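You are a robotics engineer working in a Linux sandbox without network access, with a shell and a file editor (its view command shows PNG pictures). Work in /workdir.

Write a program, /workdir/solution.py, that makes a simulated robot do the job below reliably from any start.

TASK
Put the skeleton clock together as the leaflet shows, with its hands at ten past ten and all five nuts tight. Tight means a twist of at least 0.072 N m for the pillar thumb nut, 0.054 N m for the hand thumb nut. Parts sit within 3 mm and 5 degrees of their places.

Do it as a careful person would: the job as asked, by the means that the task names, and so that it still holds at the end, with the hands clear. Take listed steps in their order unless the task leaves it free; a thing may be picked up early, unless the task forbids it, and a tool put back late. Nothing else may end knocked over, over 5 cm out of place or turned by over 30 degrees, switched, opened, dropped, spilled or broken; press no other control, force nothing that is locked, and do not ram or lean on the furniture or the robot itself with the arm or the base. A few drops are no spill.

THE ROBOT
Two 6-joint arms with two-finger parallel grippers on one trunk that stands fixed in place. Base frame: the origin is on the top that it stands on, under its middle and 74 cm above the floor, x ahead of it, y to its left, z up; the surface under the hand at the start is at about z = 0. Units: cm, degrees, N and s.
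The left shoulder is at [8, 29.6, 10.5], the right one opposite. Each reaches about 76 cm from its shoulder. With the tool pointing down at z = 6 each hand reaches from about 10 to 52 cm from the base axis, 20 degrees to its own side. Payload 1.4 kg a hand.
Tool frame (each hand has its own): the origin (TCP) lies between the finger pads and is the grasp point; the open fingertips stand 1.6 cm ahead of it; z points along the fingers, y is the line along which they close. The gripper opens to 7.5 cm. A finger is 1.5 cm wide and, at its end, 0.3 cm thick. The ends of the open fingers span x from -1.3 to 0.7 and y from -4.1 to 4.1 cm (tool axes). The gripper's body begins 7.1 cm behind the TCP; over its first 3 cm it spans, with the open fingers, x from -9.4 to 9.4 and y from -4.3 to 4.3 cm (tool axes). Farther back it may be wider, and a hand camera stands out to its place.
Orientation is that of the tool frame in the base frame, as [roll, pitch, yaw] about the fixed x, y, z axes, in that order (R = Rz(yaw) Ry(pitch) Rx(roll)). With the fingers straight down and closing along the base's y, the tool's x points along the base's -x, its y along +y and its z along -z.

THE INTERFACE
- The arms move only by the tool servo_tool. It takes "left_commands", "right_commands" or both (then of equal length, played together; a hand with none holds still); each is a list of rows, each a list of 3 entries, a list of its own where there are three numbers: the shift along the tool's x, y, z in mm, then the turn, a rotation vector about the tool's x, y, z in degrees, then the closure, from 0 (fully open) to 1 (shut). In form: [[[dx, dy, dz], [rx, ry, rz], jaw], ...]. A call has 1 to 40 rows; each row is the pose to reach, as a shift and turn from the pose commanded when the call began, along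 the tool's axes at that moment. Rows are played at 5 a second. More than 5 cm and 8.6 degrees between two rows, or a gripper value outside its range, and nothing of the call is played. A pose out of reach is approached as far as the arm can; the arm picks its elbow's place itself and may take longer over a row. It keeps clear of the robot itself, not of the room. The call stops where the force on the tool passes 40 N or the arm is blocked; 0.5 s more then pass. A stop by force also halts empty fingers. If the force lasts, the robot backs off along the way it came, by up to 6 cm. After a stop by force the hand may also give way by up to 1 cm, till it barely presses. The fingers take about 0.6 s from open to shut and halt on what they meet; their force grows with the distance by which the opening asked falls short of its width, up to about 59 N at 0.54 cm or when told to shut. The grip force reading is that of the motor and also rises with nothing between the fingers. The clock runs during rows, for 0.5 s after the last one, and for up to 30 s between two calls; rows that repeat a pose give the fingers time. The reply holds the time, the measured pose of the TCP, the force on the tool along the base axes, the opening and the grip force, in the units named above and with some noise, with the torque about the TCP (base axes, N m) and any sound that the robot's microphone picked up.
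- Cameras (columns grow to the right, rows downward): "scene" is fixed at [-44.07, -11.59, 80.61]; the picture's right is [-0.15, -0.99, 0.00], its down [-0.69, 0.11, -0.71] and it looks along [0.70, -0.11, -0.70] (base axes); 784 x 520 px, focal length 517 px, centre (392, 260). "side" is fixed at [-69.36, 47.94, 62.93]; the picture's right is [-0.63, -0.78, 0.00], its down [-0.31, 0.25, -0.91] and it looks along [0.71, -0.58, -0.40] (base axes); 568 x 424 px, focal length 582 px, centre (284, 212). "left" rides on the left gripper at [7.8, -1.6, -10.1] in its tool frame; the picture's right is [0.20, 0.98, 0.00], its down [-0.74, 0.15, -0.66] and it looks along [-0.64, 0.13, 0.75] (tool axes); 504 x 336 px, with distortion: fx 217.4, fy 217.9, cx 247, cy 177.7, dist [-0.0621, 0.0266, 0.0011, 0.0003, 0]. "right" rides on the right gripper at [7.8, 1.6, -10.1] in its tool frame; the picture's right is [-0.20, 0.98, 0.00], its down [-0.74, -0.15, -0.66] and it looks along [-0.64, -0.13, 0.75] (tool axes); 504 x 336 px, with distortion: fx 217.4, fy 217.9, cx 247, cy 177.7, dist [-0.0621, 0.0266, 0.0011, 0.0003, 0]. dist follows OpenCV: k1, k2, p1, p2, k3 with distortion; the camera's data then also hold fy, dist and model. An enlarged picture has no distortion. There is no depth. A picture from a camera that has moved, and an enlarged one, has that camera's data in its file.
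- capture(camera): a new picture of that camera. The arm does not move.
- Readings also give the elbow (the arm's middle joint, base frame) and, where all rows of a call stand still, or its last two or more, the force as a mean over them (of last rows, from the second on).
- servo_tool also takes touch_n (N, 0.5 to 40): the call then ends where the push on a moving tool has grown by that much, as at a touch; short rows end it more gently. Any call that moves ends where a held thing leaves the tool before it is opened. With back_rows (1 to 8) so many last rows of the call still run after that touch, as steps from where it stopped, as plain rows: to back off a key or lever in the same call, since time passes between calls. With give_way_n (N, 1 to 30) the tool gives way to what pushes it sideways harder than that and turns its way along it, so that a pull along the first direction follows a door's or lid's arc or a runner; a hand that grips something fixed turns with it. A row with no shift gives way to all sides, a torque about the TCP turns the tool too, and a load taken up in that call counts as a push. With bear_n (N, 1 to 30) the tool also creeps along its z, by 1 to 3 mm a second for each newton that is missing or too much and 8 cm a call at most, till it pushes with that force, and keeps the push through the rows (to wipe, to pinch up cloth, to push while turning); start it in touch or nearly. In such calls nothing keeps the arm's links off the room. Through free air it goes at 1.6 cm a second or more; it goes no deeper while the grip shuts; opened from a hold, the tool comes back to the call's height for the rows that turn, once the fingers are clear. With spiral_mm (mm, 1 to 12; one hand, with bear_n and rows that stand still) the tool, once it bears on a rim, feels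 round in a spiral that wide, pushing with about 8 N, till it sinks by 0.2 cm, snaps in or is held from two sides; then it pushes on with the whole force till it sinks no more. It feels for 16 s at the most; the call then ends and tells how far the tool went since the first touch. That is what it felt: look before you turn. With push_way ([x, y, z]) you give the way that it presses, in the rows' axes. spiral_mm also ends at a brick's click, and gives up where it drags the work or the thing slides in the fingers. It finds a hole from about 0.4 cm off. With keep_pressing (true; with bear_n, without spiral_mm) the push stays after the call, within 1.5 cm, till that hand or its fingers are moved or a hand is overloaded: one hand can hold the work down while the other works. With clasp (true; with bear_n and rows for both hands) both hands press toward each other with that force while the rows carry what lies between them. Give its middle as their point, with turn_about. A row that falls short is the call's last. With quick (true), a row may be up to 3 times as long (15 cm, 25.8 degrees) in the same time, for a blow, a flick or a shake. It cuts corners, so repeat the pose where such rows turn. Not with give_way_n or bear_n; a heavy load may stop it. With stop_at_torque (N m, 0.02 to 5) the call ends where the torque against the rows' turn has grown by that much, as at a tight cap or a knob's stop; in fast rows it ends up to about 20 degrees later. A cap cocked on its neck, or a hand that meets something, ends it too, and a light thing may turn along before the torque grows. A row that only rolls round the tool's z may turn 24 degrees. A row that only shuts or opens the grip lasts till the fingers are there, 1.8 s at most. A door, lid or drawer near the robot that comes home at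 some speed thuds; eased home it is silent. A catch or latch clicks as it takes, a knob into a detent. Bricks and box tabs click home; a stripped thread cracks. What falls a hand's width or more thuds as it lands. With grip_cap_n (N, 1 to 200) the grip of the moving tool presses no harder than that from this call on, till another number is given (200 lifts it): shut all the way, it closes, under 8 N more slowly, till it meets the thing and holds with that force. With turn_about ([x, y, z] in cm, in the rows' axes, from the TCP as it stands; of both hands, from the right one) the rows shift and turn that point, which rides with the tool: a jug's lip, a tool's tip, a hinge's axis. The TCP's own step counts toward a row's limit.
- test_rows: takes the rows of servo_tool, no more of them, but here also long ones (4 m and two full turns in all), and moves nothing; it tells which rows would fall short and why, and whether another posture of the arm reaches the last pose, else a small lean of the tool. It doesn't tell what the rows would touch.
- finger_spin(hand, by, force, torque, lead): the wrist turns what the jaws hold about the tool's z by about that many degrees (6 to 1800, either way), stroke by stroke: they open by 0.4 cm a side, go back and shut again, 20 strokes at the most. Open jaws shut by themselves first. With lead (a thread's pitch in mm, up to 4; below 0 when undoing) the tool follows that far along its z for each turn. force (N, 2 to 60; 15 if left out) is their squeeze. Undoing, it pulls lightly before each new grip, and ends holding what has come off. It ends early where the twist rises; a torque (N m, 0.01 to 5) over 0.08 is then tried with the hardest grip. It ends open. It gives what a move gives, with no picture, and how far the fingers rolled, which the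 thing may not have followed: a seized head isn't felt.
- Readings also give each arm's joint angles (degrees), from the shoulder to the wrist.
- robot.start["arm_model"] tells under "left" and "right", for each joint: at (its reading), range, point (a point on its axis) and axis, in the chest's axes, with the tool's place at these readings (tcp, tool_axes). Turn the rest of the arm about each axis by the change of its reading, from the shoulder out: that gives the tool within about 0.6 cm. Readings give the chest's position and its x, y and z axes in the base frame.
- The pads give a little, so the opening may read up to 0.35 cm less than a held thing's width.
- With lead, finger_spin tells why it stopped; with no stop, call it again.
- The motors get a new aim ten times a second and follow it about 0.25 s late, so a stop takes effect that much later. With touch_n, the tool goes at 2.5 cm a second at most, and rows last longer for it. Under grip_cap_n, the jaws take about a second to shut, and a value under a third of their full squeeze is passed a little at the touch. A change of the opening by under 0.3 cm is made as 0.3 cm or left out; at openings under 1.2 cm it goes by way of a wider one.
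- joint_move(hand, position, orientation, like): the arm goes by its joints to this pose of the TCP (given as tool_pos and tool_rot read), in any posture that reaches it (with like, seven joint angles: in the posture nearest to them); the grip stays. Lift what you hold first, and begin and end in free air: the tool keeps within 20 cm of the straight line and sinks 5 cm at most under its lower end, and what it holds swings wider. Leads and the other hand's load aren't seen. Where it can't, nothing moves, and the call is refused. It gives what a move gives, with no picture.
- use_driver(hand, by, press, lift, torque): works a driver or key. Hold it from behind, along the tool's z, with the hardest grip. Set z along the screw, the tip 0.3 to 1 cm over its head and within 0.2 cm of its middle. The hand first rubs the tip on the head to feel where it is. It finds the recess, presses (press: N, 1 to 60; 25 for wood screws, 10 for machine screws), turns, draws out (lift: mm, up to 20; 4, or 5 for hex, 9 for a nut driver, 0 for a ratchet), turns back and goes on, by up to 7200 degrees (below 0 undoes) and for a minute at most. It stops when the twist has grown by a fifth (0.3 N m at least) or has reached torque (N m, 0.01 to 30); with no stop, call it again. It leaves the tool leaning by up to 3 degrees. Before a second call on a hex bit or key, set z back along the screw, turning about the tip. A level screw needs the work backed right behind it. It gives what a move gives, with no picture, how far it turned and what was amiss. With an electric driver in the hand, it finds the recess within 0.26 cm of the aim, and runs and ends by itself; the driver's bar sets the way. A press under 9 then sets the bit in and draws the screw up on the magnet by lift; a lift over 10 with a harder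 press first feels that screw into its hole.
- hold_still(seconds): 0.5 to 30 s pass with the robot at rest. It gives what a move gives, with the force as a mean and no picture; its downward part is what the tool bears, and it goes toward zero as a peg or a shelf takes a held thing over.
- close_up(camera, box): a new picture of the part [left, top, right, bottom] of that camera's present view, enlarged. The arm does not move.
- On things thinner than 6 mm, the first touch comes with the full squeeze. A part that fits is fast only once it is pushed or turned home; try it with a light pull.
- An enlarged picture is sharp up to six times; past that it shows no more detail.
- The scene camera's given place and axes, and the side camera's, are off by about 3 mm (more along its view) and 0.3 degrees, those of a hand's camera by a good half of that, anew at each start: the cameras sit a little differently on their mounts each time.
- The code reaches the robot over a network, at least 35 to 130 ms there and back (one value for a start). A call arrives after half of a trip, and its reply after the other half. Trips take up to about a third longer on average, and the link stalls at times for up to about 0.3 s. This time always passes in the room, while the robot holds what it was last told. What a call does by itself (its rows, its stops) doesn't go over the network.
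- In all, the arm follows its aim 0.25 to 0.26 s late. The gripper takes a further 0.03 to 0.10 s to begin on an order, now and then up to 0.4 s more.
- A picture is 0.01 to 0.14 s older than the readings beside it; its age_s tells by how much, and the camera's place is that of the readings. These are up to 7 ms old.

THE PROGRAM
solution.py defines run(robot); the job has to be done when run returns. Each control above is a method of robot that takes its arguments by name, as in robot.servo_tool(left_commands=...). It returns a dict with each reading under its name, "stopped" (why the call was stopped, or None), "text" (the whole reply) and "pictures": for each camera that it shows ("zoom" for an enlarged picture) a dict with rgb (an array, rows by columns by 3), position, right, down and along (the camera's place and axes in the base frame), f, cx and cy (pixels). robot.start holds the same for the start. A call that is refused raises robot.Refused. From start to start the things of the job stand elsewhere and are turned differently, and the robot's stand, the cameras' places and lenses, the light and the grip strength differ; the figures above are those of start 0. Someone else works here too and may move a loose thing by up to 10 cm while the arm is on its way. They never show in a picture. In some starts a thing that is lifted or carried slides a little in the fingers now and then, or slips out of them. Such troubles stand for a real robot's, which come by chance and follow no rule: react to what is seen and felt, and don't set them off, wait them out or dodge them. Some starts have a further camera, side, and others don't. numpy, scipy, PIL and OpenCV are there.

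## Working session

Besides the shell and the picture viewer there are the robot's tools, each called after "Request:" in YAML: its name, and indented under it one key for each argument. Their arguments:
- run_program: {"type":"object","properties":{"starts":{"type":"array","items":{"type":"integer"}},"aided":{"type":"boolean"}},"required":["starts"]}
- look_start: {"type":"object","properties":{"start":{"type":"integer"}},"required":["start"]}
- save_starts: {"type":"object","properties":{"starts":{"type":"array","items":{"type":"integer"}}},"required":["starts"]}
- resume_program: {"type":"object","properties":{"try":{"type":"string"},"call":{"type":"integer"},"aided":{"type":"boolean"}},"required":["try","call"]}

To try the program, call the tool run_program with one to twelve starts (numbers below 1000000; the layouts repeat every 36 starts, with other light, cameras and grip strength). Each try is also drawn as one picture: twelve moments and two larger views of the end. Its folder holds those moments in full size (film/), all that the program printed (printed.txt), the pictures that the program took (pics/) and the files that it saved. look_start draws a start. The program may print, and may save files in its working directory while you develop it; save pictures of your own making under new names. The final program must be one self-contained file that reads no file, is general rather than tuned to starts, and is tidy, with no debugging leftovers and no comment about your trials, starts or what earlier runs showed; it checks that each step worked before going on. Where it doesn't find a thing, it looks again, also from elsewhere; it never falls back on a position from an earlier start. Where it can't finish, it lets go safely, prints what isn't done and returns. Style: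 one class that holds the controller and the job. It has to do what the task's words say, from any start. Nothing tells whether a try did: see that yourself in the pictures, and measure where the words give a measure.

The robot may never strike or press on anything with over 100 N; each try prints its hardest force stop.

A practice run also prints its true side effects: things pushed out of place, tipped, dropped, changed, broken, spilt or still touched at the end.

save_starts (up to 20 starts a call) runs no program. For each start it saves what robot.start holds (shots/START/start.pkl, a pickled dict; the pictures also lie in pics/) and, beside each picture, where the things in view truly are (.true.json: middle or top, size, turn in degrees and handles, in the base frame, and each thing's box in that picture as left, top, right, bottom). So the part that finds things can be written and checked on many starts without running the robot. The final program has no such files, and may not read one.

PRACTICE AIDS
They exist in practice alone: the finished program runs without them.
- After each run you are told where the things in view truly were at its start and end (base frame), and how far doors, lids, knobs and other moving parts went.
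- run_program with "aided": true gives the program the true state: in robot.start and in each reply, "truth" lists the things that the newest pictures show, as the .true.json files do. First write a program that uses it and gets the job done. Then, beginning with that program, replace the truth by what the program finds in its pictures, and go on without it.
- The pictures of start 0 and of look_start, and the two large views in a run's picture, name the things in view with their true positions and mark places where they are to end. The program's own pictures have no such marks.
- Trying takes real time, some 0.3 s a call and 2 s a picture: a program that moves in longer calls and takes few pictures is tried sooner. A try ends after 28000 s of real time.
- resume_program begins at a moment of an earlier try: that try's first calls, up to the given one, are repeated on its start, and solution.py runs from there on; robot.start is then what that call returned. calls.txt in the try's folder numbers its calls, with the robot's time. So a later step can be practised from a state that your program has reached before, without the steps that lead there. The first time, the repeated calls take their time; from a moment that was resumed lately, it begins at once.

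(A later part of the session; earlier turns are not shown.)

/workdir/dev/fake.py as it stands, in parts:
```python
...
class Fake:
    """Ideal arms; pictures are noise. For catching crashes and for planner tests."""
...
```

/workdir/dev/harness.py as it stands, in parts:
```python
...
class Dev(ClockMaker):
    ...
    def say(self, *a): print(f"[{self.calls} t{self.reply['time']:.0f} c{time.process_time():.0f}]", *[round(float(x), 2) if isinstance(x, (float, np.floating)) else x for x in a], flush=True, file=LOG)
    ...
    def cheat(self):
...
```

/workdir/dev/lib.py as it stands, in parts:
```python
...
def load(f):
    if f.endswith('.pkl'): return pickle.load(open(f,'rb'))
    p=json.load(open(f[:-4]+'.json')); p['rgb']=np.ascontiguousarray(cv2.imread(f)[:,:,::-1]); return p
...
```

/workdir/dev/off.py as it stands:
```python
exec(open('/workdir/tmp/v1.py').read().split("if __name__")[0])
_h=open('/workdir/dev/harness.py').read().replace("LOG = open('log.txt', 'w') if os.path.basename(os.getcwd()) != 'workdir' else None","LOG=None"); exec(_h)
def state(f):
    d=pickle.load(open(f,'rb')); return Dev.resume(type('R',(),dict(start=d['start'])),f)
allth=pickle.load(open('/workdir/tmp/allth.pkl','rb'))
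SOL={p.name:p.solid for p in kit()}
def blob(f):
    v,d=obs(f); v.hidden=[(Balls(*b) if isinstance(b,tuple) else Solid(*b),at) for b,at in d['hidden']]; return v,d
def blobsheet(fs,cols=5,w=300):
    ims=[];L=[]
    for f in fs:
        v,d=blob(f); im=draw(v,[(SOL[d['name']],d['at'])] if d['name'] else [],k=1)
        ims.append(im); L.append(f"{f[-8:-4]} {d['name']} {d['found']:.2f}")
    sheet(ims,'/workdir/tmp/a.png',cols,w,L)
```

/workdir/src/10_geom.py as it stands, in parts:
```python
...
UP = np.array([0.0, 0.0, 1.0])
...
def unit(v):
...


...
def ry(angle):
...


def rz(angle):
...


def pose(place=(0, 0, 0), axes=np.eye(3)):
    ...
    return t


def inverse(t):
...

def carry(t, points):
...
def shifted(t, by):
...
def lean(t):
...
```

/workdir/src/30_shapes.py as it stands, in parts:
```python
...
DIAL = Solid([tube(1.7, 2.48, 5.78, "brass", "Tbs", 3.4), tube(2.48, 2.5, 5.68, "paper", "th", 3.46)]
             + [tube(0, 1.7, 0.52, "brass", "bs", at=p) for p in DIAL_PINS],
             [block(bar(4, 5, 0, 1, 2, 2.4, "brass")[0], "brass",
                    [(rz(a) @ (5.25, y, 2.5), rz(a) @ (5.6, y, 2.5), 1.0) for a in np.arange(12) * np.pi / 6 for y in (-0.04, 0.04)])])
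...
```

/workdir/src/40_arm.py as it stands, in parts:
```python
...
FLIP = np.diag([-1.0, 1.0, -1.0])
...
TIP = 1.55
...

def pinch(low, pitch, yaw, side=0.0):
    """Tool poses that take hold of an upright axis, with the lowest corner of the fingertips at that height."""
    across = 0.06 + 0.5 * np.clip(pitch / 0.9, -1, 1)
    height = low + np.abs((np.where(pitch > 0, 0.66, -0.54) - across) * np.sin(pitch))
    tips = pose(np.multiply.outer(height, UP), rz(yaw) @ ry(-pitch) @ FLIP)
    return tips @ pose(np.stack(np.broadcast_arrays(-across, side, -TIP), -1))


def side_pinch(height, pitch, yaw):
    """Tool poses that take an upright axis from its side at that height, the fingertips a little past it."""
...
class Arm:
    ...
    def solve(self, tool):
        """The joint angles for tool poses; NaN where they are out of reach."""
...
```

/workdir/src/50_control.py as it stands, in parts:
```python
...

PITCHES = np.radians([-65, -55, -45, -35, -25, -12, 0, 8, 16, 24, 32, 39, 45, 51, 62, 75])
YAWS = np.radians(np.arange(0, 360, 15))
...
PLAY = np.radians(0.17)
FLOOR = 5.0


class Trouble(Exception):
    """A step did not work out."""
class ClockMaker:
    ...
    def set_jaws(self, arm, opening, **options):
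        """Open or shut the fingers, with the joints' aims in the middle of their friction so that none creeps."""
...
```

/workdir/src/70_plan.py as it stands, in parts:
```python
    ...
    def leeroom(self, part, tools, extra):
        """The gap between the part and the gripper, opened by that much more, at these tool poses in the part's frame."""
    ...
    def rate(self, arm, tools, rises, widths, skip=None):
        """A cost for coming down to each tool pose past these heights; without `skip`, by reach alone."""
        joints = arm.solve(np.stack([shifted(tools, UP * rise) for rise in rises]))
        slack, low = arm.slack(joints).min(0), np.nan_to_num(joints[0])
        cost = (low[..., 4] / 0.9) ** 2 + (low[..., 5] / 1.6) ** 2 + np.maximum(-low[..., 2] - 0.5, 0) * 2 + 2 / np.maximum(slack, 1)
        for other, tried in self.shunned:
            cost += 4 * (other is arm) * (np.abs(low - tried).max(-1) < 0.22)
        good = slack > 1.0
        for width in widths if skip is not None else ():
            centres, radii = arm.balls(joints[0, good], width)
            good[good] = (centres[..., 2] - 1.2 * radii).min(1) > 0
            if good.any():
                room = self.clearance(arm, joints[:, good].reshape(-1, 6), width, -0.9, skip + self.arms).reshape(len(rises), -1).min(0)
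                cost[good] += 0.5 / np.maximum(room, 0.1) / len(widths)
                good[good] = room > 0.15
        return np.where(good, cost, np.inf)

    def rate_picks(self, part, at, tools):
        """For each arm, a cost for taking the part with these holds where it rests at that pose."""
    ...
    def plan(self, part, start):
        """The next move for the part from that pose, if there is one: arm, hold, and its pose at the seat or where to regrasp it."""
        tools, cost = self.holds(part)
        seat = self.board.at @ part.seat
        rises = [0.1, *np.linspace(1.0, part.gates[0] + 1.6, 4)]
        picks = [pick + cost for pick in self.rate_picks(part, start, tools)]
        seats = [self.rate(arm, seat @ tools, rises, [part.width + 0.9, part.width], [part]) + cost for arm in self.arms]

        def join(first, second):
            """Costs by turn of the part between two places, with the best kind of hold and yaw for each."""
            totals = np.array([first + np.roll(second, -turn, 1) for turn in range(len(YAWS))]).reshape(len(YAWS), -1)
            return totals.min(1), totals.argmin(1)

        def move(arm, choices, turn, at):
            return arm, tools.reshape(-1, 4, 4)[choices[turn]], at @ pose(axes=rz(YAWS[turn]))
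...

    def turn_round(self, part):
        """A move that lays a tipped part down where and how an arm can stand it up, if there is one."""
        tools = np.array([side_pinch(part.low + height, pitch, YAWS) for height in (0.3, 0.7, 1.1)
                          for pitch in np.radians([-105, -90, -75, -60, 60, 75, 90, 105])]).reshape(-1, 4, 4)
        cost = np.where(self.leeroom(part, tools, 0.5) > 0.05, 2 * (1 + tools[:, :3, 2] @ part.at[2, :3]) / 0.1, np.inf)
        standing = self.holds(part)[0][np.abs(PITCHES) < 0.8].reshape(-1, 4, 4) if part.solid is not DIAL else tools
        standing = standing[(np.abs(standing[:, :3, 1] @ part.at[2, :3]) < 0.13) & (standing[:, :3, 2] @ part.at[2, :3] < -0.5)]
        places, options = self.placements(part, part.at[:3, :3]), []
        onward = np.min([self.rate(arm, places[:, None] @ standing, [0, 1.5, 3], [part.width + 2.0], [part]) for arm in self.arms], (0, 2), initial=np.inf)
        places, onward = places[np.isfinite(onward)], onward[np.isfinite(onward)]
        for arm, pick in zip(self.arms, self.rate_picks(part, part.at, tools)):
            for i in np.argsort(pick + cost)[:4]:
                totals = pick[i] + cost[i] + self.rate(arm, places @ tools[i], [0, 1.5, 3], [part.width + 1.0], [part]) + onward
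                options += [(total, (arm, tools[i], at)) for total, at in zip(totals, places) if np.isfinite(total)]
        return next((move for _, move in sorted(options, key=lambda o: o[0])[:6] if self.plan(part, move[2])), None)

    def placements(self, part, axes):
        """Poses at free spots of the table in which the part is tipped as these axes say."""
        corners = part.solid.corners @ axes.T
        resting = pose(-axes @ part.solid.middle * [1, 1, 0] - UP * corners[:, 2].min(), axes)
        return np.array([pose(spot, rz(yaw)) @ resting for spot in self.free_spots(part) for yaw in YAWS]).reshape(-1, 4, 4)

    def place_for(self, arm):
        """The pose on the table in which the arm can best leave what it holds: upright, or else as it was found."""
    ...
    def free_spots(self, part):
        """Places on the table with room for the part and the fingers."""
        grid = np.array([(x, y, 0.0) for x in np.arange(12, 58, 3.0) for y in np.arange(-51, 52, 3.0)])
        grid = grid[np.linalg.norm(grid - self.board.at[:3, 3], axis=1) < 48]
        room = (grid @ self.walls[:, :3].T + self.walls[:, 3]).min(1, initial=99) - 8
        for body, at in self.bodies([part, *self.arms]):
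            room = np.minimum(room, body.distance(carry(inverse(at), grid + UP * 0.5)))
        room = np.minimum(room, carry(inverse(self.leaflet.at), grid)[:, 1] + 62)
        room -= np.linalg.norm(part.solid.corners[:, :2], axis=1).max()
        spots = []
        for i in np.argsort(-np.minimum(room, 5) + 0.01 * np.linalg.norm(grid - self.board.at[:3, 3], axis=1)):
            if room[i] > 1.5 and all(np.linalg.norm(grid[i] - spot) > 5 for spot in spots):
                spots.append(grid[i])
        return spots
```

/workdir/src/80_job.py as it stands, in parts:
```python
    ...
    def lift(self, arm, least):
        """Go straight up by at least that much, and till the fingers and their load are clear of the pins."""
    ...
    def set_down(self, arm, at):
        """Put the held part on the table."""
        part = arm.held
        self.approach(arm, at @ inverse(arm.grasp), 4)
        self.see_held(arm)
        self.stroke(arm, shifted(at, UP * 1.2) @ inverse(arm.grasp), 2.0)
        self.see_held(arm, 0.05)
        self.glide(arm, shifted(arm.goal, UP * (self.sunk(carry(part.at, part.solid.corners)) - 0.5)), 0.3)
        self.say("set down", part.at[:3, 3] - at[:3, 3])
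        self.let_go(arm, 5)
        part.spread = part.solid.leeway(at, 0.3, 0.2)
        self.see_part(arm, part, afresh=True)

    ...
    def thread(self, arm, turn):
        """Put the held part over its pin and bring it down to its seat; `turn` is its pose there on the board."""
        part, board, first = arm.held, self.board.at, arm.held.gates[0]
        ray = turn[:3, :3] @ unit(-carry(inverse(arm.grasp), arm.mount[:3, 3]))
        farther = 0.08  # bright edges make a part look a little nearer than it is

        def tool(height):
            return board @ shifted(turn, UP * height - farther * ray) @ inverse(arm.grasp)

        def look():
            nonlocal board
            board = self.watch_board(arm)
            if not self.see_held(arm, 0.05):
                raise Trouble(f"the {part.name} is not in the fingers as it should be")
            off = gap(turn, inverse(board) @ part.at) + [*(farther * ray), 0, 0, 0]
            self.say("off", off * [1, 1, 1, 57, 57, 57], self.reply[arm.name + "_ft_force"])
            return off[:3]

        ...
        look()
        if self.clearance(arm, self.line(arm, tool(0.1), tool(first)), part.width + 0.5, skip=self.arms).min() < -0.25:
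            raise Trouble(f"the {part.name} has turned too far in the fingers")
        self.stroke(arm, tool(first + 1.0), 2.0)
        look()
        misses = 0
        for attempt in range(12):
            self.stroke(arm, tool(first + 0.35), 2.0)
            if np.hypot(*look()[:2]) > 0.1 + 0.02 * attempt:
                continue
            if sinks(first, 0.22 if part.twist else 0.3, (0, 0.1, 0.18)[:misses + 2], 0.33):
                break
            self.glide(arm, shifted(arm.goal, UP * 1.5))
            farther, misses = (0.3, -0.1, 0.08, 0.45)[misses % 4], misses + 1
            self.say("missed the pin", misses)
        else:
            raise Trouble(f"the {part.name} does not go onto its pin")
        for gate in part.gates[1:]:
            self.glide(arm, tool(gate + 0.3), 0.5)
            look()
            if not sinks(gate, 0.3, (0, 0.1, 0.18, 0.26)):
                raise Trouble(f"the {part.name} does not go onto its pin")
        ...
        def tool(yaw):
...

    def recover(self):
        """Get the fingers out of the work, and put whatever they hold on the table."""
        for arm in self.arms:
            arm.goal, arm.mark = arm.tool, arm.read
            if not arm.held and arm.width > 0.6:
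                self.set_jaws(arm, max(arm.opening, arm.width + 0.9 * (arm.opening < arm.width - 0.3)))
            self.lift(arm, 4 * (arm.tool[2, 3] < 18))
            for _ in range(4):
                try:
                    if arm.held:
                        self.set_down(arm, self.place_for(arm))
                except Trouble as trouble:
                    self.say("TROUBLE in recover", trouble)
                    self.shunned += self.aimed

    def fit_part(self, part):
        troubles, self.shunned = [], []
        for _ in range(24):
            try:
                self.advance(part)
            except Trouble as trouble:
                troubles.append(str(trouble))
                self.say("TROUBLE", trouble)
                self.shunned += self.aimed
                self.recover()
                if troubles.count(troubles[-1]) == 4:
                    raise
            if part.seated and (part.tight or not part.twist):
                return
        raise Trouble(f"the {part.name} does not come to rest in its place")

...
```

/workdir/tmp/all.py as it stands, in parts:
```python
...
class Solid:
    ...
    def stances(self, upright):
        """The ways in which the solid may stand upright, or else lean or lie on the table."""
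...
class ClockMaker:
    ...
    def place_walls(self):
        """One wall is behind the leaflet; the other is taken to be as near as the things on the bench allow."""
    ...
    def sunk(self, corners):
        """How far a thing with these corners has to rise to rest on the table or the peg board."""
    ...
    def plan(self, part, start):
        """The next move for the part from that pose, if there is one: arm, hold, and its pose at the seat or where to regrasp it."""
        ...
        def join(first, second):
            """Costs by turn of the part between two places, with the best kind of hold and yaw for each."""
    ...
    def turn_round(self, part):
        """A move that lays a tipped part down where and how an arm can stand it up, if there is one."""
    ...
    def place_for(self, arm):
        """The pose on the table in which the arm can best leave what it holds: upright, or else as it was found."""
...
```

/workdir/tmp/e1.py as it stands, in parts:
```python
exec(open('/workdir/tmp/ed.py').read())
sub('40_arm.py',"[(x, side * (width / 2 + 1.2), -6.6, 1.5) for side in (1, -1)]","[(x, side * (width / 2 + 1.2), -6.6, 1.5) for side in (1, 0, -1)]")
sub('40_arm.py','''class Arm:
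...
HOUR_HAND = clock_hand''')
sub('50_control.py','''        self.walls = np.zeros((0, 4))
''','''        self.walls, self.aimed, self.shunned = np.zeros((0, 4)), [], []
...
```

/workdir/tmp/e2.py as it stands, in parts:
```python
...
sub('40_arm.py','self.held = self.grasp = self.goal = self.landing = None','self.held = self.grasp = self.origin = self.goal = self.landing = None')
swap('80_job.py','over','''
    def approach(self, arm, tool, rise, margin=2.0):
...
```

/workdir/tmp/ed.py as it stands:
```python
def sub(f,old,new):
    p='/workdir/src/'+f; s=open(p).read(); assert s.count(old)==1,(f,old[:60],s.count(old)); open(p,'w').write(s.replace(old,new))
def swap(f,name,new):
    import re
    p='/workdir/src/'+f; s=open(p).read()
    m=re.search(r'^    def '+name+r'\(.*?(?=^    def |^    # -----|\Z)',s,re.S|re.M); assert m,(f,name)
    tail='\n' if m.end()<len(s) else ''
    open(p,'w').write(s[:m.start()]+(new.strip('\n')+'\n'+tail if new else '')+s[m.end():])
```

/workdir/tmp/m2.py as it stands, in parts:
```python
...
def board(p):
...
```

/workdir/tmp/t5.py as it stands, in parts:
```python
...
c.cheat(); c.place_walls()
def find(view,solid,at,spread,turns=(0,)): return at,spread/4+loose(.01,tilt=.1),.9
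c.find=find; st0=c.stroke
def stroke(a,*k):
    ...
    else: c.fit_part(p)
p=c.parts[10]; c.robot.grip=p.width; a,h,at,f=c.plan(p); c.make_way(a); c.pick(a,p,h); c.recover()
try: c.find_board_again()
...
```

```bash
cd /workdir; cat > tmp/e3.py <<'EOF'
exec(open('/workdir/tmp/ed.py').read())
sub('80_job.py','''        ray = turn[:3, :3] @ unit(-carry(inverse(arm.grasp), arm.mount[:3, 3]))
        farther = 0.08  # bright edges make a part look a little nearer than it is
''','''        away, aside = unit(turn[:3, :3] @ carry(inverse(arm.grasp), arm.mount[:3, 3]) * [-1, -1, 0]), np.zeros(3)
''')
sub('80_job.py','shifted(turn, UP * height - farther * ray)','shifted(turn, UP * height + aside - GLARE * away)')
sub('80_job.py','+ [*(farther * ray), 0, 0, 0]','+ [*(GLARE * away), 0, 0, 0]')
sub('80_job.py','if np.hypot(*look()[:2]) > 0.1 + 0.02 * attempt:','if np.hypot(*(look() - aside)[:2]) > 0.1 + 0.02 * attempt:')
sub('80_job.py','farther, misses = (0.3, -0.1, 0.08, 0.45)[misses % 4], misses + 1','aside, misses = (-0.18, 0.15, 0.0, -0.33)[misses % 4] * away, misses + 1')
sub('50_control.py','FLOOR = 5.0\n','FLOOR = 5.0\nGLARE = 0.06  # bright edges make a held part look this much nearer than it is\n')
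sub('80_job.py','UP * (self.sunk(carry(part.at, part.solid.corners)) - 0.5)','UP * max(self.sunk(carry(part.at, part.solid.corners)) - 0.5, -2.2)')
swap('80_job.py','recover','''
    def recover(self):
        """Get the fingers out of the work, and put whatever they hold on the table."""
        for arm in self.arms:
            for _ in range(4):
                self.shunned += self.aimed
                self.aimed, arm.goal, arm.mark = [], arm.tool, arm.read
                try:
                    if not arm.held and arm.width > 0.6:
                        self.set_jaws(arm, max(arm.opening, arm.width + 0.9 * (arm.opening < arm.width - 0.3)))
                    self.lift(arm, 4 * (arm.tool[2, 3] < 18))
                    if arm.held:
                        self.set_down(arm, self.place_for(arm))
                    break
                except Trouble as trouble:
                    self.say("TROUBLE in recover", trouble)
            if arm.held:
                raise Trouble(f"the {arm.held.name} cannot be put down")
''')
sub('80_job.py','''                self.shunned += self.aimed
                self.recover()''','''                self.recover()''')
EOF
python3 tmp/e3.py; sed -i 's/def find(view,solid,at,spread,turns=(0,))/def find(view,solid,at,spread,*a)/; s/a,h,at,f=c.plan(p)/a,h,at=c.plan(p,p.at)/' tmp/t5.py; sed -i 's/^c.find=find; st0/for p in c.parts: p.sure=True\nc.find=find; st0/' tmp/t5.py; python3 tmp/t5.py 4 2>&1 | tail -70 | cut -c1-170; cat tmp/l1.py
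```

```text
[308 t487 c32]   see board 0.9 [0. 0. 0. 0. 0. 0.]
[309 t488 c32]   see seated [0.9 0. ] [0.   0.   0.55 0.   0.   0.  ]
[312 t499 c32] stroke 0.55 0 240.0 0.0 [0. 0. 0.] [0. 0. 0.] 1.6 [ 0. -0.  0.]
[315 t508 c32]   see board 0.9 [0. 0. 0. 0. 0. 0.]
[316 t508 c32]   see seated [0.9 0. ] [0.   0.   0.55 0.   0.   0.  ]
[319 t519 c32] stroke 0.55 0 240.0 0.0 [0. 0. 0.] [0. 0. 0.] 1.6 [-0. -0.  0.]
[322 t528 c32]   see board 0.9 [0. 0. 0. 0. 0. 0.]
[323 t529 c32]   see seated [0.9 0. ] [0.   0.   0.55 0.   0.   0.  ]
[326 t539 c32] stroke 0.55 0 240.0 0.0 [0. 0. 0.] [0. 0. 0.] 1.6 [-0. -0.  0.]
[329 t548 c32]   see board 0.9 [0. 0. 0. 0. 0. 0.]
[330 t549 c32]   see seated [0.9 0. ] [0.   0.   0.55 0.   0.   0.  ]
[333 t560 c32] stroke 0.55 0 240.0 -0.0 [0. 0. 0.] [0. 0. 0.] 1.6 [-0. -0.  0.]
[336 t569 c32]   see board 0.9 [0. 0. 0. 0. 0. 0.]
[337 t569 c32]   see seated [0.9 0. ] [0.   0.   0.55 0.   0.   0.  ]
[340 t580 c32] stroke 0.55 0 240.0 -0.0 [0. 0. 0.] [0. 0. 0.] 1.6 [-0. -0.  0.]
[343 t589 c32]   see board 0.9 [0. 0. 0. 0. 0. 0.]
[344 t590 c32]   see seated [0.9 0. ] [0.   0.   0.55 0.   0.   0.  ]
[347 t600 c32] stroke 0.55 0 240.0 0.0 [0. 0. 0.] [0. 0. 0.] 1.6 [-0. -0. -0.]
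[350 t609 c32]   see board 0.9 [0. 0. 0. 0. 0. 0.]
[351 t610 c32]   see seated [0.9 0. ] [0.   0.   0.55 0.   0.   0.  ]
[354 t620 c32] stroke 0.55 0 240.0 0.0 [0. 0. 0.] [0. 0. 0.] 1.6 [-0. -0.  0.]
[357 t629 c32]   see board 0.9 [0. 0. 0. 0. 0. 0.]
[358 t630 c32]   see seated [0.9 0. ] [0.   0.   0.55 0.   0.   0.  ]
[361 t641 c32] stroke 0.55 0 240.0 0.0 [0. 0. 0.] [0. 0. 0.] 1.6 [-0. -0. -0.]
[364 t650 c32]   see board 0.9 [0. 0. 0. 0. 0. 0.]
[365 t651 c33]   see seated [0.9 0. ] [0.   0.   0.55 0.   0.   0.  ]
[368 t661 c33] stroke 0.55 0 240.0 0.0 [0. 0. 0.] [0. 0. 0.] 1.6 [-0. -0. -0.]
[371 t670 c33]   see board 0.9 [0. 0. 0. 0. 0. 0.]
[372 t671 c33]   see seated [0.9 0. ] [0.   0.   0.55 0.   0.   0.  ]
[375 t681 c33] stroke 0.55 0 240.0 0.0 [0. 0. 0.] [0. 0. 0.] 1.6 [-0. -0. -0.]
[378 t690 c33]   see board 0.9 [0. 0. 0. 0. 0. 0.]
[379 t691 c33]   see seated [0.9 0. ] [0.   0.   0.55 0.   0.   0.  ]
[382 t702 c33] stroke 0.55 0 240.0 0.0 [0. 0. 0.] [0. 0. 0.] 1.6 [-0. -0. -0.]
[385 t711 c33]   see board 0.9 [0. 0. 0. 0. 0. 0.]
[386 t711 c33]   see seated [0.9 0. ] [0.   0.   0.55 0.   0.   0.  ]
[389 t722 c33] stroke 0.55 0 240.0 0.0 [0. 0. 0.] [0. 0. 0.] 1.6 [-0. -0. -0.]
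[392 t731 c33]   see board 0.9 [0. 0. 0. 0. 0. 0.]
[393 t732 c33]   see seated [0.9 0. ] [0.   0.   0.55 0.   0.   0.  ]
[396 t742 c33] stroke 0.55 0 240.0 0.0 [0. 0. 0.] [0. 0. 0.] 1.6 [-0. -0.  0.]
[399 t751 c33]   see board 0.9 [0. 0. 0. 0. 0. 0.]
[400 t752 c33]   see seated [0.9 0. ] [0.   0.   0.55 0.   0.   0.  ]
[403 t762 c33] stroke 0.55 0 240.0 0.0 [0. 0. 0.] [0. 0. 0.] 1.6 [-0. -0. -0.]
[406 t771 c33]   see board 0.9 [0. 0. 0. 0. 0. 0.]
[407 t772 c33]   see seated [0.9 0. ] [0.   0.   0.55 0.   0.   0.  ]
[410 t783 c33] stroke 0.55 0 240.0 0.0 [0. 0. 0.] [0. 0. 0.] 1.6 [-0. -0. -0.]
[413 t792 c33]   see board 0.9 [0. 0. 0. 0. 0. 0.]
[414 t793 c33]   see seated [0.9 0. ] [0.   0.   0.55 0.   0.   0.  ]
[417 t803 c33] stroke 0.55 0 240.0 0.0 [0. 0. 0.] [0. 0. 0.] 1.6 [-0. -0. -0.]
[420 t812 c33]   see board 0.9 [0. 0. 0. 0. 0. 0.]
[421 t813 c33]   see seated [0.9 0. ] [0.   0.   0.55 0.   0.   0.  ]
[424 t823 c33] stroke 0.55 0 240.0 0.0 [0. 0. 0.] [0. 0. 0.] 1.6 [-0.  0. -0.]
[427 t832 c33]   see board 0.9 [0. 0. 0. 0. 0. 0.]
[428 t833 c33]   see seated [0.9 0. ] [0.   0.   0.55 0.   0.   0.  ]
[431 t844 c33] stroke 0.55 0 240.0 0.0 [0. 0. 0.] [0. 0. 0.] 1.6 [-0. -0. -0.]
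T the pillar nut 1 does not get tight
[438 t857 c35]   see minute wheel [0.9 0. ] [0. 0. 0. 0. 0. 0.]
[440 t861 c35]   see minute wheel [0.9  0.01] [0. 0. 0. 0. 0. 0.]
[440 t861 c35] pick miss [ 0.  0. -0.]
[442 t865 c35]   see minute wheel [0.9  0.01] [0. 0. 0. 0. 0. 0.]
[442 t865 c35] pick miss [ 0. -0. -0.]
[444 t868 c35]   see minute wheel [0.9  0.01] [0. 0. 0. 0. 0. 0.]
[444 t868 c35] down miss [ 0. -0. -0.]
[445 t869 c35] closing moved [-0. -0.  0.]
[445 t869 c35] width 1.2 0
[447 t872 c35]   see held [0.9 1. ] [0. 0. 0. 0. 0. 0.]
[450 t877 c36]   see held [0.9 1. ] [0. 0. 0. 0. 0. 0.]
[452 t881 c36]   see held [0.9 1. ] [0. 0. 0. 0. 0. 0.]
[453 t883 c36] set down [-0.   0.  -0.5]
[456 t888 c36]   see minute wheel [0.9 0. ] [0. 0. 0. 0. 0. 0.]
[461 t895 c36]   see backboard 0.9 [0. 0. 0. 0. 0. 0.]
exec(open('/workdir/dev/off.py').read())
def last(d): return state(max(glob.glob(d+'/state_*.pkl'),key=lambda f:int(f.split('_')[-1][:-4])))
c=last('runs/036_start26'); a=c.arms[1]; j=np.radians([81.14,32.58,4.03,-78.77,6.19,49.94]); ce,r=a.balls(j,3.2); o=c.arms[0]
for n,(b,at) in (('base',(ARM_BASE,pose(o.base*[1,1,0]))),('arm',(Balls(*o.balls(o.joints,2)),np.eye(4)))):
    d=b.distance(carry(inverse(at),ce))-r; print(n,d.min(),ce[d.argmin()],d.argmin(),len(d))
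print(np.degrees(o.joints),c.parts[10].at[:3,2],o.stand[:3,3],a.stand[:3,3])
for st,k in ((5,4),(6,11)):
    c=last(f'runs/036_start{st}'); p=c.parts[k]; print(st,p.name,p.at[:3,3],p.at[:3,2],c.sunk(carry(p.at,p.solid.corners)),c.board.at[:3,3])
    tools,cost=c.holds(p); seat=c.board.at@p.seat; lying=shifted(p.at,UP*c.sunk(carry(p.at,p.solid.corners)))
    print(' pitch',np.degrees(PITCHES)); print(' own  ',cost.min(1))
    for a in c.arms:
        print(a.name,'reach',c.rate(a,lying@tools,[0,1.5,3],3).min(1)); print('    clear',c.rate(a,lying@tools,[0,1.5,3],p.width+2,[p]).min(1)); print('    seat',c.rate(a,seat@tools,[.2,2,4,p.gates[0]+1.6],p.width+.9,[p]).min(1))
```

```bash
cd /workdir; cat > tmp/l2.py <<'EOF'
exec(open('/workdir/dev/fake.py').read())
os.makedirs('/workdir/tmp/w',exist_ok=True); os.chdir('/workdir/tmp/w')
for s,k in [((6,11),(5,4),(4,6)),((35,11),(19,4),(4,16))][int(sys.argv[1])]:
    st=pickle.load(open(f'/workdir/shots/{s}/start.pkl','rb')); st['truth']=allth[s]; c=Dev(Fake(st)); c.say=lambda *a:None; c.cheat(); c.place_walls()
    for a in c.arms: a.read=np.radians([np.sign(a.base[1])*60,-22,5,-15,0,0])
    for p in c.parts[:k]: p.at=c.board.at@p.seat; p.seated=True
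    p=c.parts[k]; spot=p.at[:3,3]*[1,1,0] if p.at is not None else np.array([40,-20,0.])
    tilts=sorted({round(lean(x)) for x in p.solid.stances(False)}); print(s,p.name,spot,tilts)
    tilt={11:97,4:73}.get(k,90)
    for az in range(0,360,45):
        axes=rz(np.radians(az))@ry(np.radians(tilt)); co=p.solid.corners@axes.T
        p.at=pose(spot-axes@p.solid.middle*[1,1,0]-UP*co[:,2].min(),axes); out=[]; t0=time.time()
        for n in range(4):
            m=c.plan(p,p.at); how='plan'
            if not m: m=c.turn_round(p); how='round'
            if not m: out.append('FAIL'); break
            a,h,at=m; final=np.linalg.norm(at[:3,3]-(c.board.at@p.seat)[:3,3])<.1
            out.append(f'{how} {a.name[0]} hold {lean(h@pose(axes=FLIP)):.0f} world {lean(p.at@h@pose(axes=FLIP)):.0f}->{lean(at@h@pose(axes=FLIP)):.0f} '+('seat' if final else str(at[:2,3].round())))
            p.at=at
            if final: break
        print('  ',az,round(time.time()-t0),' | '.join(out),flush=True)
EOF
(python3 tmp/l2.py 0 > tmp/pl0.txt 2>&1 &) ; python3 tmp/l2.py 1 > tmp/pl1.txt 2>&1; sleep 15; cat tmp/pl0.txt tmp/pl1.txt
```

```text
6 cannon pinion [50.4  8.4 -0. ] [15, 32, 97]
   0 1 FAIL
   45 1 FAIL
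   90 2 plan l hold 75 world 22->75 seat
   135 1 FAIL
   180 1 FAIL
   225 2 plan l hold 75 world 22->75 seat
   270 1 FAIL
   315 1 FAIL
5 escape wheel [53.5 27.4 -0. ] [15, 32, 73, 130]
   0 9 round l hold 90 world 17->17 [12.  8.] | plan l hold 51 world 22->51 seat
   45 2 plan l hold 62 world 30->62 seat
   90 1 plan l hold 39 world 36->39 seat
   135 5 plan l hold 25 world 48->25 [24.  9.] | plan r hold 16 world 16->16 seat
   180 5 plan l hold 25 world 48->25 [24.  9.] | plan r hold 16 world 16->16 seat
   225 1 plan l hold 39 world 36->39 seat
   270 1 plan l hold 62 world 18->62 seat
   315 8 round l hold 90 world 17->17 [12.  8.] | plan l hold 51 world 22->51 seat
4 pillar nut 1 [38.2  1.   0. ] [15, 32, 90, 180]
   0 4 round r hold 90 world 0->0 [ 12. -12.] | plan r hold 75 world 15->75 seat
   45 1 plan l hold 62 world 28->62 seat
   90 2 plan l hold 45 world 45->45 seat
   135 2 plan l hold 55 world 35->55 seat
35 cannon pinion [20.4 36.4 -0. ] [15, 32, 97]
   0 1 plan l hold 75 world 22->75 seat
   45 1 plan l hold 75 world 22->75 seat
   90 1 plan l hold 75 world 22->75 seat
   135 3 plan l hold 75 world 22->75 seat
   180 1 FAIL
   225 1 FAIL
   270 1 FAIL
   315 1 FAIL
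19 escape wheel [27.1 45.4 -0. ] [15, 32, 73, 130]
   0 1 plan l hold 62 world 11->62 seat
   45 1 plan l hold 62 world 11->62 seat
   90 1 plan l hold 45 world 28->45 seat
   135 1 plan l hold 32 world 41->32 seat
   180 1 plan l hold 39 world 34->39 seat
   225 1 plan l hold 25 world 48->25 seat
   270 1 plan l hold 45 world 28->45 seat
   315 1 plan l hold 32 world 41->32 seat
4 hand nut [ 40. -20.   0.] [15, 32, 90, 180]
   0 2 FAIL
   45 3 plan r hold 75 world 15->75 seat
   90 3 plan r hold 62 world 28->62 seat
   135 2 plan r hold 62 world 28->62 seat
   180 5 plan r hold 65 world 25->65 seat
   225 5 plan r hold 65 world 25->65 seat
   270 2 plan r hold 62 world 28->62 seat
   315 2 plan r hold 75 world 15->75 seat
```

```bash
cd /workdir; grep -h "plan copper" runs/036_start33/log.txt; cat > tmp/e4.py <<'EOF'
exec(open('/workdir/tmp/ed.py').read())
sub('40_arm.py','''def pinch(low, pitch, yaw, side=0.0):
    """Tool poses that take hold of an upright axis, with the lowest corner of the fingertips at that height."""
    across = 0.06 + 0.5 * np.clip(pitch / 0.9, -1, 1)''','''def pinch(low, pitch, yaw, side=0.0, deep=1.0):
    """Tool poses that take hold of an upright axis, with the lowest corner of the fingertips at that height.

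    In a `deep` hold, pitched fingers have the axis run through that corner rather than between the corners.
    """
    across = 0.06 + 0.5 * deep * np.clip(pitch / 0.9, -1, 1)''')
sub('50_control.py','32, 39, 45, 51, 62, 75])','32, 39, 45, 51])')
sub('50_control.py','[-65, -55, -45,','[-72, -65, -58, -51, -44,')
swap('70_plan.py','holds','''
    def holds(self, part, tipped):
        """Tool poses in the part's frame, by kind of hold and yaw, with a cost for each and the pitch of each kind."""
        sides = [-4.6, 4.6] if part.solid is DIAL else [0.0]
        pitch, side, deep = (a.reshape(-1, 1) for a in np.meshgrid(PITCHES, sides, [1, 0] if tipped else [1]))
        tools = pinch(np.maximum(part.low + 0.15, 0.37 * (pitch > 0.85)), pitch, YAWS, side, deep)
        return tools, ((pitch - 0.25) / 0.6) ** 2 - deep + np.where(self.leeroom(part, tools, 0.5) > 0, 1, np.inf), pitch
''')
sub('70_plan.py','''        tools, cost = self.holds(part)
''','''        tools, cost, pitch = self.holds(part, lean(start) > 40)
        blind = np.select([pitch > 0.7, pitch > 0.6], [np.inf, 8.0])  # the camera would see the board edge-on
''')
sub('70_plan.py','[part.width + 0.9, part.width], [part]) + cost for','[part.width + 0.9, part.width], [part]) + cost + blind for')
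sub('70_plan.py','''        standing = self.holds(part)[0][np.abs(PITCHES) < 0.8].reshape(-1, 4, 4) if part.solid is not DIAL else tools
''','''        standing = self.holds(part, True)[0].reshape(-1, 4, 4)
''')
sub('70_plan.py','(standing[:, :3, 2] @ part.at[2, :3] < -0.5)]','(standing[:, :3, 2] @ part.at[2, :3] < -0.6)]')
EOF
python3 tmp/e4.py; (python3 tmp/l2.py 0 > tmp/pl0.txt 2>&1 &) ; python3 tmp/l2.py 1 > tmp/pl1.txt 2>&1; sleep 25; cat tmp/pl0.txt tmp/pl1.txt
```

```text
[214 t296 c49] plan copper wheel right True [27.16  5.66  2.6 ] 0.0 [  69.92   18.92   35.6  -107.05   38.04   -5.42] [ 51.2   34.19 -17.85 -15.83   0.4  -73.74]
6 cannon pinion [50.4  8.4 -0. ] [15, 32, 97]
   0 7 FAIL
   45 22 round l hold 105 world 8->8 [34. 21.] | plan l hold 51 world 46->51 seat
   90 5 plan l hold 51 world 46->51 seat
   135 5 plan l hold 51 world 46->51 seat
   180 6 plan r hold 51 world 46->51 seat
   225 6 plan r hold 51 world 46->51 seat
   270 6 plan r hold 51 world 46->51 seat
   315 8 FAIL
5 escape wheel [53.5 27.4 -0. ] [15, 32, 73, 130]
   0 24 round l hold 90 world 17->17 [12.  8.] | plan r hold 25 world 48->25 seat
   45 22 round l hold 90 world 17->17 [12.  8.] | plan r hold 25 world 48->25 seat
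   90 8 plan l hold 39 world 36->39 [15. -3.] | plan r hold 16 world 16->16 seat
   135 7 plan l hold 25 world 48->25 [24.  9.] | plan r hold 16 world 16->16 seat
   180 7 plan l hold 25 world 48->25 [24.  9.] | plan r hold 16 world 16->16 seat
   225 7 plan l hold 25 world 48->25 [24.  9.] | plan r hold 16 world 16->16 seat
   270 8 plan l hold 51 world 26->51 [15. -9.] | plan r hold 16 world 16->16 seat
   315 22 round l hold 90 world 17->17 [12.  8.] | plan r hold 25 world 48->25 seat
4 pillar nut 1 [38.2  1.   0. ] [15, 32, 90, 180]
   0 29 round r hold 90 world 0->0 [ 12. -12.] | plan l hold 44 world 46->44 seat
   45 7 plan l hold 51 world 39->51 seat
   90 7 plan l hold 44 world 46->44 seat
   135 6 plan l hold 51 world 39->51 seat
   180 36 round l hold 90 world 0->0 [33. 21.] | plan l hold 44 world 46->44 seat
   225 9 plan l hold 44 world 46->44 seat
   270 5 plan r hold 44 world 46->44 seat
   315 4 plan r hold 51 world 39->51 seat
35 cannon pinion [20.4 36.4 -0. ] [15, 32, 97]
   0 20 round l hold 90 world 7->7 [12. 13.] | plan r hold 51 world 46->51 seat
   45 20 round l hold 90 world 7->7 [12. 13.] | plan r hold 51 world 46->51 seat
   90 20 round l hold 90 world 7->7 [12. 13.] | plan r hold 51 world 46->51 seat
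   135 6 plan l hold 58 world 39->58 seat
   180 7 FAIL
   225 20 round l hold 105 world 8->8 [12.  5.] | plan l hold 58 world 39->58 seat
   270 4 plan l hold 51 world 46->51 seat
   315 20 round l hold 105 world 8->8 [12.  7.] | plan r hold 51 world 46->51 seat
19 escape wheel [27.1 45.4 -0. ] [15, 32, 73, 130]
   0 6 plan l hold 51 world 22->51 [48. 42.] | plan l hold 16 world 16->16 seat
   45 6 plan l hold 51 world 22->51 [48. 42.] | plan l hold 16 world 16->16 seat
   90 5 plan l hold 45 world 28->45 [48. 42.] | plan l hold 16 world 16->16 seat
   135 2 plan l hold 32 world 41->32 seat
   180 2 plan l hold 25 world 48->25 seat
   225 2 plan l hold 25 world 48->25 seat
   270 6 plan l hold 45 world 28->45 [48. 42.] | plan l hold 16 world 16->16 seat
   315 2 plan l hold 32 world 41->32 seat
4 hand nut [ 40. -20.   0.] [15, 32, 90, 180]
   0 29 round r hold 90 world 0->0 [ 12. -12.] | plan l hold 44 world 46->44 seat
   45 28 round r hold 90 world 0->0 [ 12. -12.] | plan l hold 44 world 46->44 seat
   90 7 plan l hold 44 world 46->44 seat
   135 7 plan l hold 44 world 46->44 seat
   180 7 plan r hold 44 world 46->44 seat
   225 6 plan r hold 44 world 46->44 seat
   270 6 plan r hold 44 world 46->44 seat
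   315 30 round r hold 90 world 0->0 [ 12. -12.] | plan l hold 44 world 46->44 seat
```

```bash
cd /workdir; cat > tmp/e5.py <<'EOF'
exec(open('/workdir/tmp/ed.py').read())
sub('70_plan.py','''            good[good] = (centres[..., 2] - 1.2 * radii).min(1) > 0
''','''            cost[good] += 3 * np.maximum(1.2 - (centres[..., 2] - radii)[:, radii > 1].min(1), 0) / len(widths)
            good[good] = (centres[..., 2] - 1.25 * radii).min(1) > -0.1
''')
EOF
python3 tmp/e5.py; sed -i 's/range(0,360,45)/(0,45,180,315)/' tmp/l2.py; (python3 tmp/l2.py 0 > tmp/pl0.txt 2>&1 &) ; python3 tmp/l2.py 1 > tmp/pl1.txt 2>&1; sleep 25; cat tmp/pl0.txt tmp/pl1.txt
```

```text
6 cannon pinion [50.4  8.4 -0. ] [15, 32, 97]
   0 9 FAIL
   45 23 round l hold 105 world 8->8 [34. 21.] | plan l hold 51 world 46->51 seat
   180 5 plan r hold 51 world 46->51 seat
   315 7 FAIL
5 escape wheel [53.5 27.4 -0. ] [15, 32, 73, 130]
   0 21 round l hold 90 world 17->17 [12.  8.] | plan r hold 25 world 48->25 seat
   45 23 round l hold 90 world 17->17 [12.  8.] | plan r hold 25 world 48->25 seat
   180 6 plan l hold 25 world 48->25 [24.  9.] | plan r hold 16 world 16->16 seat
   315 22 round l hold 90 world 17->17 [12.  8.] | plan r hold 25 world 48->25 seat
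4 pillar nut 1 [38.2  1.   0. ] [15, 32, 90, 180]
   0 33 round r hold 90 world 0->0 [ 12. -12.] | plan l hold 44 world 46->44 seat
   45 8 plan l hold 51 world 39->51 seat
   180 27 round l hold 90 world 0->0 [33. 21.] | plan l hold 44 world 46->44 seat
   315 4 plan r hold 51 world 39->51 seat
35 cannon pinion [20.4 36.4 -0. ] [15, 32, 97]
   0 19 round l hold 90 world 7->7 [12. 13.] | plan r hold 51 world 46->51 seat
   45 20 round l hold 90 world 7->7 [12. 13.] | plan r hold 51 world 46->51 seat
   180 7 FAIL
   315 19 round l hold 105 world 8->8 [12.  7.] | plan r hold 51 world 46->51 seat
19 escape wheel [27.1 45.4 -0. ] [15, 32, 73, 130]
   0 5 plan l hold 51 world 22->51 [48. 42.] | plan l hold 16 world 16->16 seat
   45 4 plan l hold 51 world 22->51 [48. 42.] | plan l hold 16 world 16->16 seat
   180 1 plan l hold 25 world 48->25 seat
   315 1 plan l hold 32 world 41->32 seat
4 hand nut [ 40. -20.   0.] [15, 32, 90, 180]
   0 30 round r hold 90 world 0->0 [ 12. -12.] | plan l hold 44 world 46->44 seat
   45 29 round r hold 90 world 0->0 [ 12. -12.] | plan l hold 44 world 46->44 seat
   180 8 plan r hold 44 world 46->44 seat
   315 32 round r hold 90 world 0->0 [ 12. -12.] | plan l hold 44 world 46->44 seat
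```

```bash
cd /workdir; cat > tmp/e6.py <<'EOF'
exec(open('/workdir/tmp/ed.py').read())
swap('70_plan.py','turn_round','''
    def turn_round(self, part):
        """A move that lays a tipped part down so that an arm can stand it up, or else with its top more toward the arm."""
        up, wide = part.at[2, :3], [part.width + 2.0]
        tools = np.array([side_pinch(part.low + height, pitch, YAWS) for height in (0.3, 0.7, 1.1)
                          for pitch in np.radians([-105, -90, -75, -60, 60, 75, 90, 105])]).reshape(2 * 3, -1, 4, 4)
        cost = np.where(self.leeroom(part, tools, 0.5) > 0.05, 20 * (1 + tools[..., :3, 2] @ up), np.inf)
        standing = self.holds(part, True)[0].reshape(-1, 4, 4)
        standing = standing[(np.abs(standing[:, :3, 1] @ up) < 0.13) & (standing[:, :3, 2] @ up < -0.6)]
        places, options = self.placements(part, part.at[:3, :3]), []
        onward = np.min([self.rate(arm, places[:, None] @ standing, [0, 3], wide, [part]) for arm in self.arms], (0, 2), initial=99)
        for arm, picks in zip(self.arms, self.rate_picks(part, part.at, tools)):
            outward = places[:, :3, 3] - arm.base
            amiss = (outward * places[:, :3, 2]).sum(1) / np.linalg.norm(outward, axis=1)
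            for kind, pick in zip(tools, picks + cost):
                if np.isfinite(pick.min()):
                    hold = kind[pick.argmin()]
                    totals = pick.min() + self.rate(arm, places @ hold, [0, 3], wide, [part]) + np.minimum(onward, 60 + 15 * amiss)
                    options.append((totals.min(initial=np.inf), (arm, hold, places[totals.argmin()])))
        total, chosen = min(options, key=lambda o: o[0], default=(np.inf, None))
        return chosen if np.isfinite(total) else None
''')
sub('70_plan.py','''        return spots
''','''        return spots or [part.at[:3, 3] * [1, 1, 0]]
''')
sub('70_plan.py','totals.min(initial=np.inf)','totals.min()')
sub('70_plan.py','for yaw in YAWS]).reshape(-1, 4, 4)\n\n    def place_for','for yaw in YAWS])\n\n    def place_for')
EOF
python3 tmp/e6.py; sed -i 's/range(4):/range(5):/' tmp/l2.py; (python3 tmp/l2.py 0 > tmp/pl0.txt 2>&1 &) ; python3 tmp/l2.py 1 > tmp/pl1.txt 2>&1; sleep 25; cat tmp/pl0.txt tmp/pl1.txt
```

```text
6 cannon pinion [50.4  8.4 -0. ] [15, 32, 97]
   0 6 FAIL
   45 20 round l hold 105 world 8->8 [28. 17.] | round l hold 90 world 7->7 [34.  2.] | plan l hold 51 world 46->51 seat
   180 5 plan r hold 51 world 46->51 seat
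   315 6 FAIL
5 escape wheel [53.5 27.4 -0. ] [15, 32, 73, 130]
   0 14 round l hold 90 world 17->17 [12.  8.] | plan r hold 25 world 48->25 seat
   45 16 round l hold 90 world 17->17 [12.  8.] | plan r hold 25 world 48->25 seat
   180 7 plan l hold 25 world 48->25 [24.  9.] | plan r hold 16 world 16->16 seat
   315 15 round l hold 90 world 17->17 [12.  8.] | plan r hold 25 world 48->25 seat
4 pillar nut 1 [38.2  1.   0. ] [15, 32, 90, 180]
   0 22 round r hold 90 world 0->0 [ 12. -12.] | plan l hold 58 world 32->58 seat
   45 6 plan l hold 51 world 39->51 seat
   180 17 round l hold 90 world 0->0 [33. 21.] | plan l hold 44 world 46->44 seat
   315 4 plan r hold 51 world 39->51 seat
35 cannon pinion [20.4 36.4 -0. ] [15, 32, 97]
   0 13 round l hold 90 world 7->7 [12. 13.] | plan r hold 51 world 46->51 seat
   45 14 round l hold 90 world 7->7 [12. 13.] | plan r hold 51 world 46->51 seat
   180 6 FAIL
   315 14 round l hold 105 world 8->8 [12.  7.] | plan r hold 51 world 46->51 seat
19 escape wheel [27.1 45.4 -0. ] [15, 32, 73, 130]
   0 5 plan l hold 51 world 22->51 [48. 42.] | plan l hold 16 world 16->16 seat
   45 6 plan l hold 51 world 22->51 [48. 42.] | plan l hold 16 world 16->16 seat
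   180 1 plan l hold 25 world 48->25 seat
   315 2 plan l hold 32 world 41->32 seat
4 hand nut [ 40. -20.   0.] [15, 32, 90, 180]
   0 20 round r hold 90 world 0->0 [ 12. -12.] | plan l hold 44 world 46->44 seat
   45 19 round r hold 90 world 0->0 [ 12. -12.] | plan l hold 44 world 46->44 seat
   180 8 plan r hold 44 world 46->44 seat
   315 20 round r hold 90 world 0->0 [ 12. -12.] | plan l hold 44 world 46->44 seat
```

```bash
cd /workdir; cat > tmp/l3.py <<'EOF'
exec(open('/workdir/dev/fake.py').read())
os.makedirs('/workdir/tmp/w',exist_ok=True); os.chdir('/workdir/tmp/w')
s,k=6,11
st=pickle.load(open(f'/workdir/shots/{s}/start.pkl','rb')); st['truth']=allth[s]; c=Dev(Fake(st)); c.say=lambda *a:None; c.cheat(); c.place_walls()
for a in c.arms: a.read=np.radians([np.sign(a.base[1])*60,-22,5,-15,0,0])
for p in c.parts[:k]: p.at=c.board.at@p.seat; p.seated=True
p=c.parts[k]; spot=p.at[:3,3]*[1,1,0]
axes=rz(0.)@ry(np.radians(97)); co=p.solid.corners@axes.T
p.at=pose(spot-axes@p.solid.middle*[1,1,0]-UP*co[:,2].min(),axes); print(p.at[:3,3],c.peg_board.at)
for h in (.3,.7,1.1):
  for pi in (-105,-90,-75,75,90,105):
    T=side_pinch(p.low+h,np.radians(pi),YAWS); i=(T[:,:3,2]@p.at[2,:3]).argmin(); t=T[i:i+1]; W=p.at@t
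    print(h,pi,i,'own',c.leeroom(p,t,.5),'tipz',carry(W[0],[(0.66,0,TIP),(-.54,0,TIP)])[:,2],[ (np.degrees(a.solve(W))[0].round(),c.rate(a,W,[0,1.5,3],[],None)) for a in c.arms[:1]],c.rate_picks(p,p.at,t))
EOF
python3 tmp/l3.py
```

```text
[49.06  8.4   0.77] None
0.3 -105 12 own [0.02] tipz [0.34 0.17] [(array([ -30.,   38.,  -10.,  -35.,    4., -151.]), array([inf]))] [array([inf]), array([inf])]
0.3 -90 12 own [0.22] tipz [0.18 0.33] [(array([ -27.,   54.,  -41.,   -7.,   -3., -153.]), array([inf]))] [array([inf]), array([inf])]
0.3 -75 12 own [0.25] tipz [0.05 0.5 ] [(array([ -24.,   nan,   nan,   nan,   -9., -157.]), array([inf]))] [array([inf]), array([inf])]
0.3 75 0 own [0.25] tipz [0.5  0.05] [(array([-21.,  nan,  nan,  nan,  -8.,  20.]), array([inf]))] [array([inf]), array([inf])]
0.3 90 0 own [0.27] tipz [0.33 0.18] [(array([-23.,  nan,  nan,  nan,  -3.,  23.]), array([inf]))] [array([inf]), array([inf])]
0.3 105 0 own [0.25] tipz [0.17 0.34] [(array([-25.,  64., -59., -12.,   3.,  25.]), array([inf]))] [array([inf]), array([inf])]
0.7 -105 12 own [0.1] tipz [0.29 0.12] [(array([ -29.,   39.,  -11.,  -35.,    4., -151.]), array([inf]))] [array([inf]), array([inf])]
0.7 -90 12 own [0.27] tipz [0.13 0.28] [(array([ -27.,   55.,  -43.,   -6.,   -3., -153.]), array([inf]))] [array([inf]), array([inf])]
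0.7 -75 12 own [0.25] tipz [0.   0.45] [(array([ -24.,   nan,   nan,   nan,   -9., -157.]), array([inf]))] [array([inf]), array([inf])]
0.7 75 0 own [0.25] tipz [0.45 0.  ] [(array([-21.,  nan,  nan,  nan,  -8.,  20.]), array([inf]))] [array([inf]), array([inf])]
0.7 90 0 own [0.27] tipz [0.28 0.13] [(array([-23.,  nan,  nan,  nan,  -3.,  22.]), array([inf]))] [array([inf]), array([inf])]
0.7 105 0 own [0.26] tipz [0.12 0.29] [(array([-25.,  67., -65.,  -9.,   3.,  24.]), array([inf]))] [array([inf]), array([inf])]
1.1 -105 12 own [0.21] tipz [0.24 0.08] [(array([ -29.,   40.,  -13.,  -34.,    4., -151.]), array([inf]))] [array([inf]), array([inf])]
1.1 -90 12 own [0.27] tipz [0.09 0.23] [(array([ -26.,   57.,  -46.,   -5.,   -3., -154.]), array([inf]))] [array([inf]), array([inf])]
1.1 -75 12 own [0.25] tipz [-0.05  0.4 ] [(array([ -24.,   nan,   nan,   nan,   -9., -157.]), array([inf]))] [array([inf]), array([inf])]
1.1 75 0 own [0.25] tipz [ 0.4  -0.05] [(array([-21.,  nan,  nan,  nan,  -8.,  20.]), array([inf]))] [array([inf]), array([inf])]
1.1 90 0 own [0.27] tipz [0.23 0.09] [(array([-22.,  nan,  nan,  nan,  -3.,  22.]), array([inf]))] [array([inf]), array([inf])]
1.1 105 0 own [0.26] tipz [0.08 0.24] [(array([-24.,  nan,  nan,  nan,   3.,  24.]), array([inf]))] [array([inf]), array([inf])]
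```

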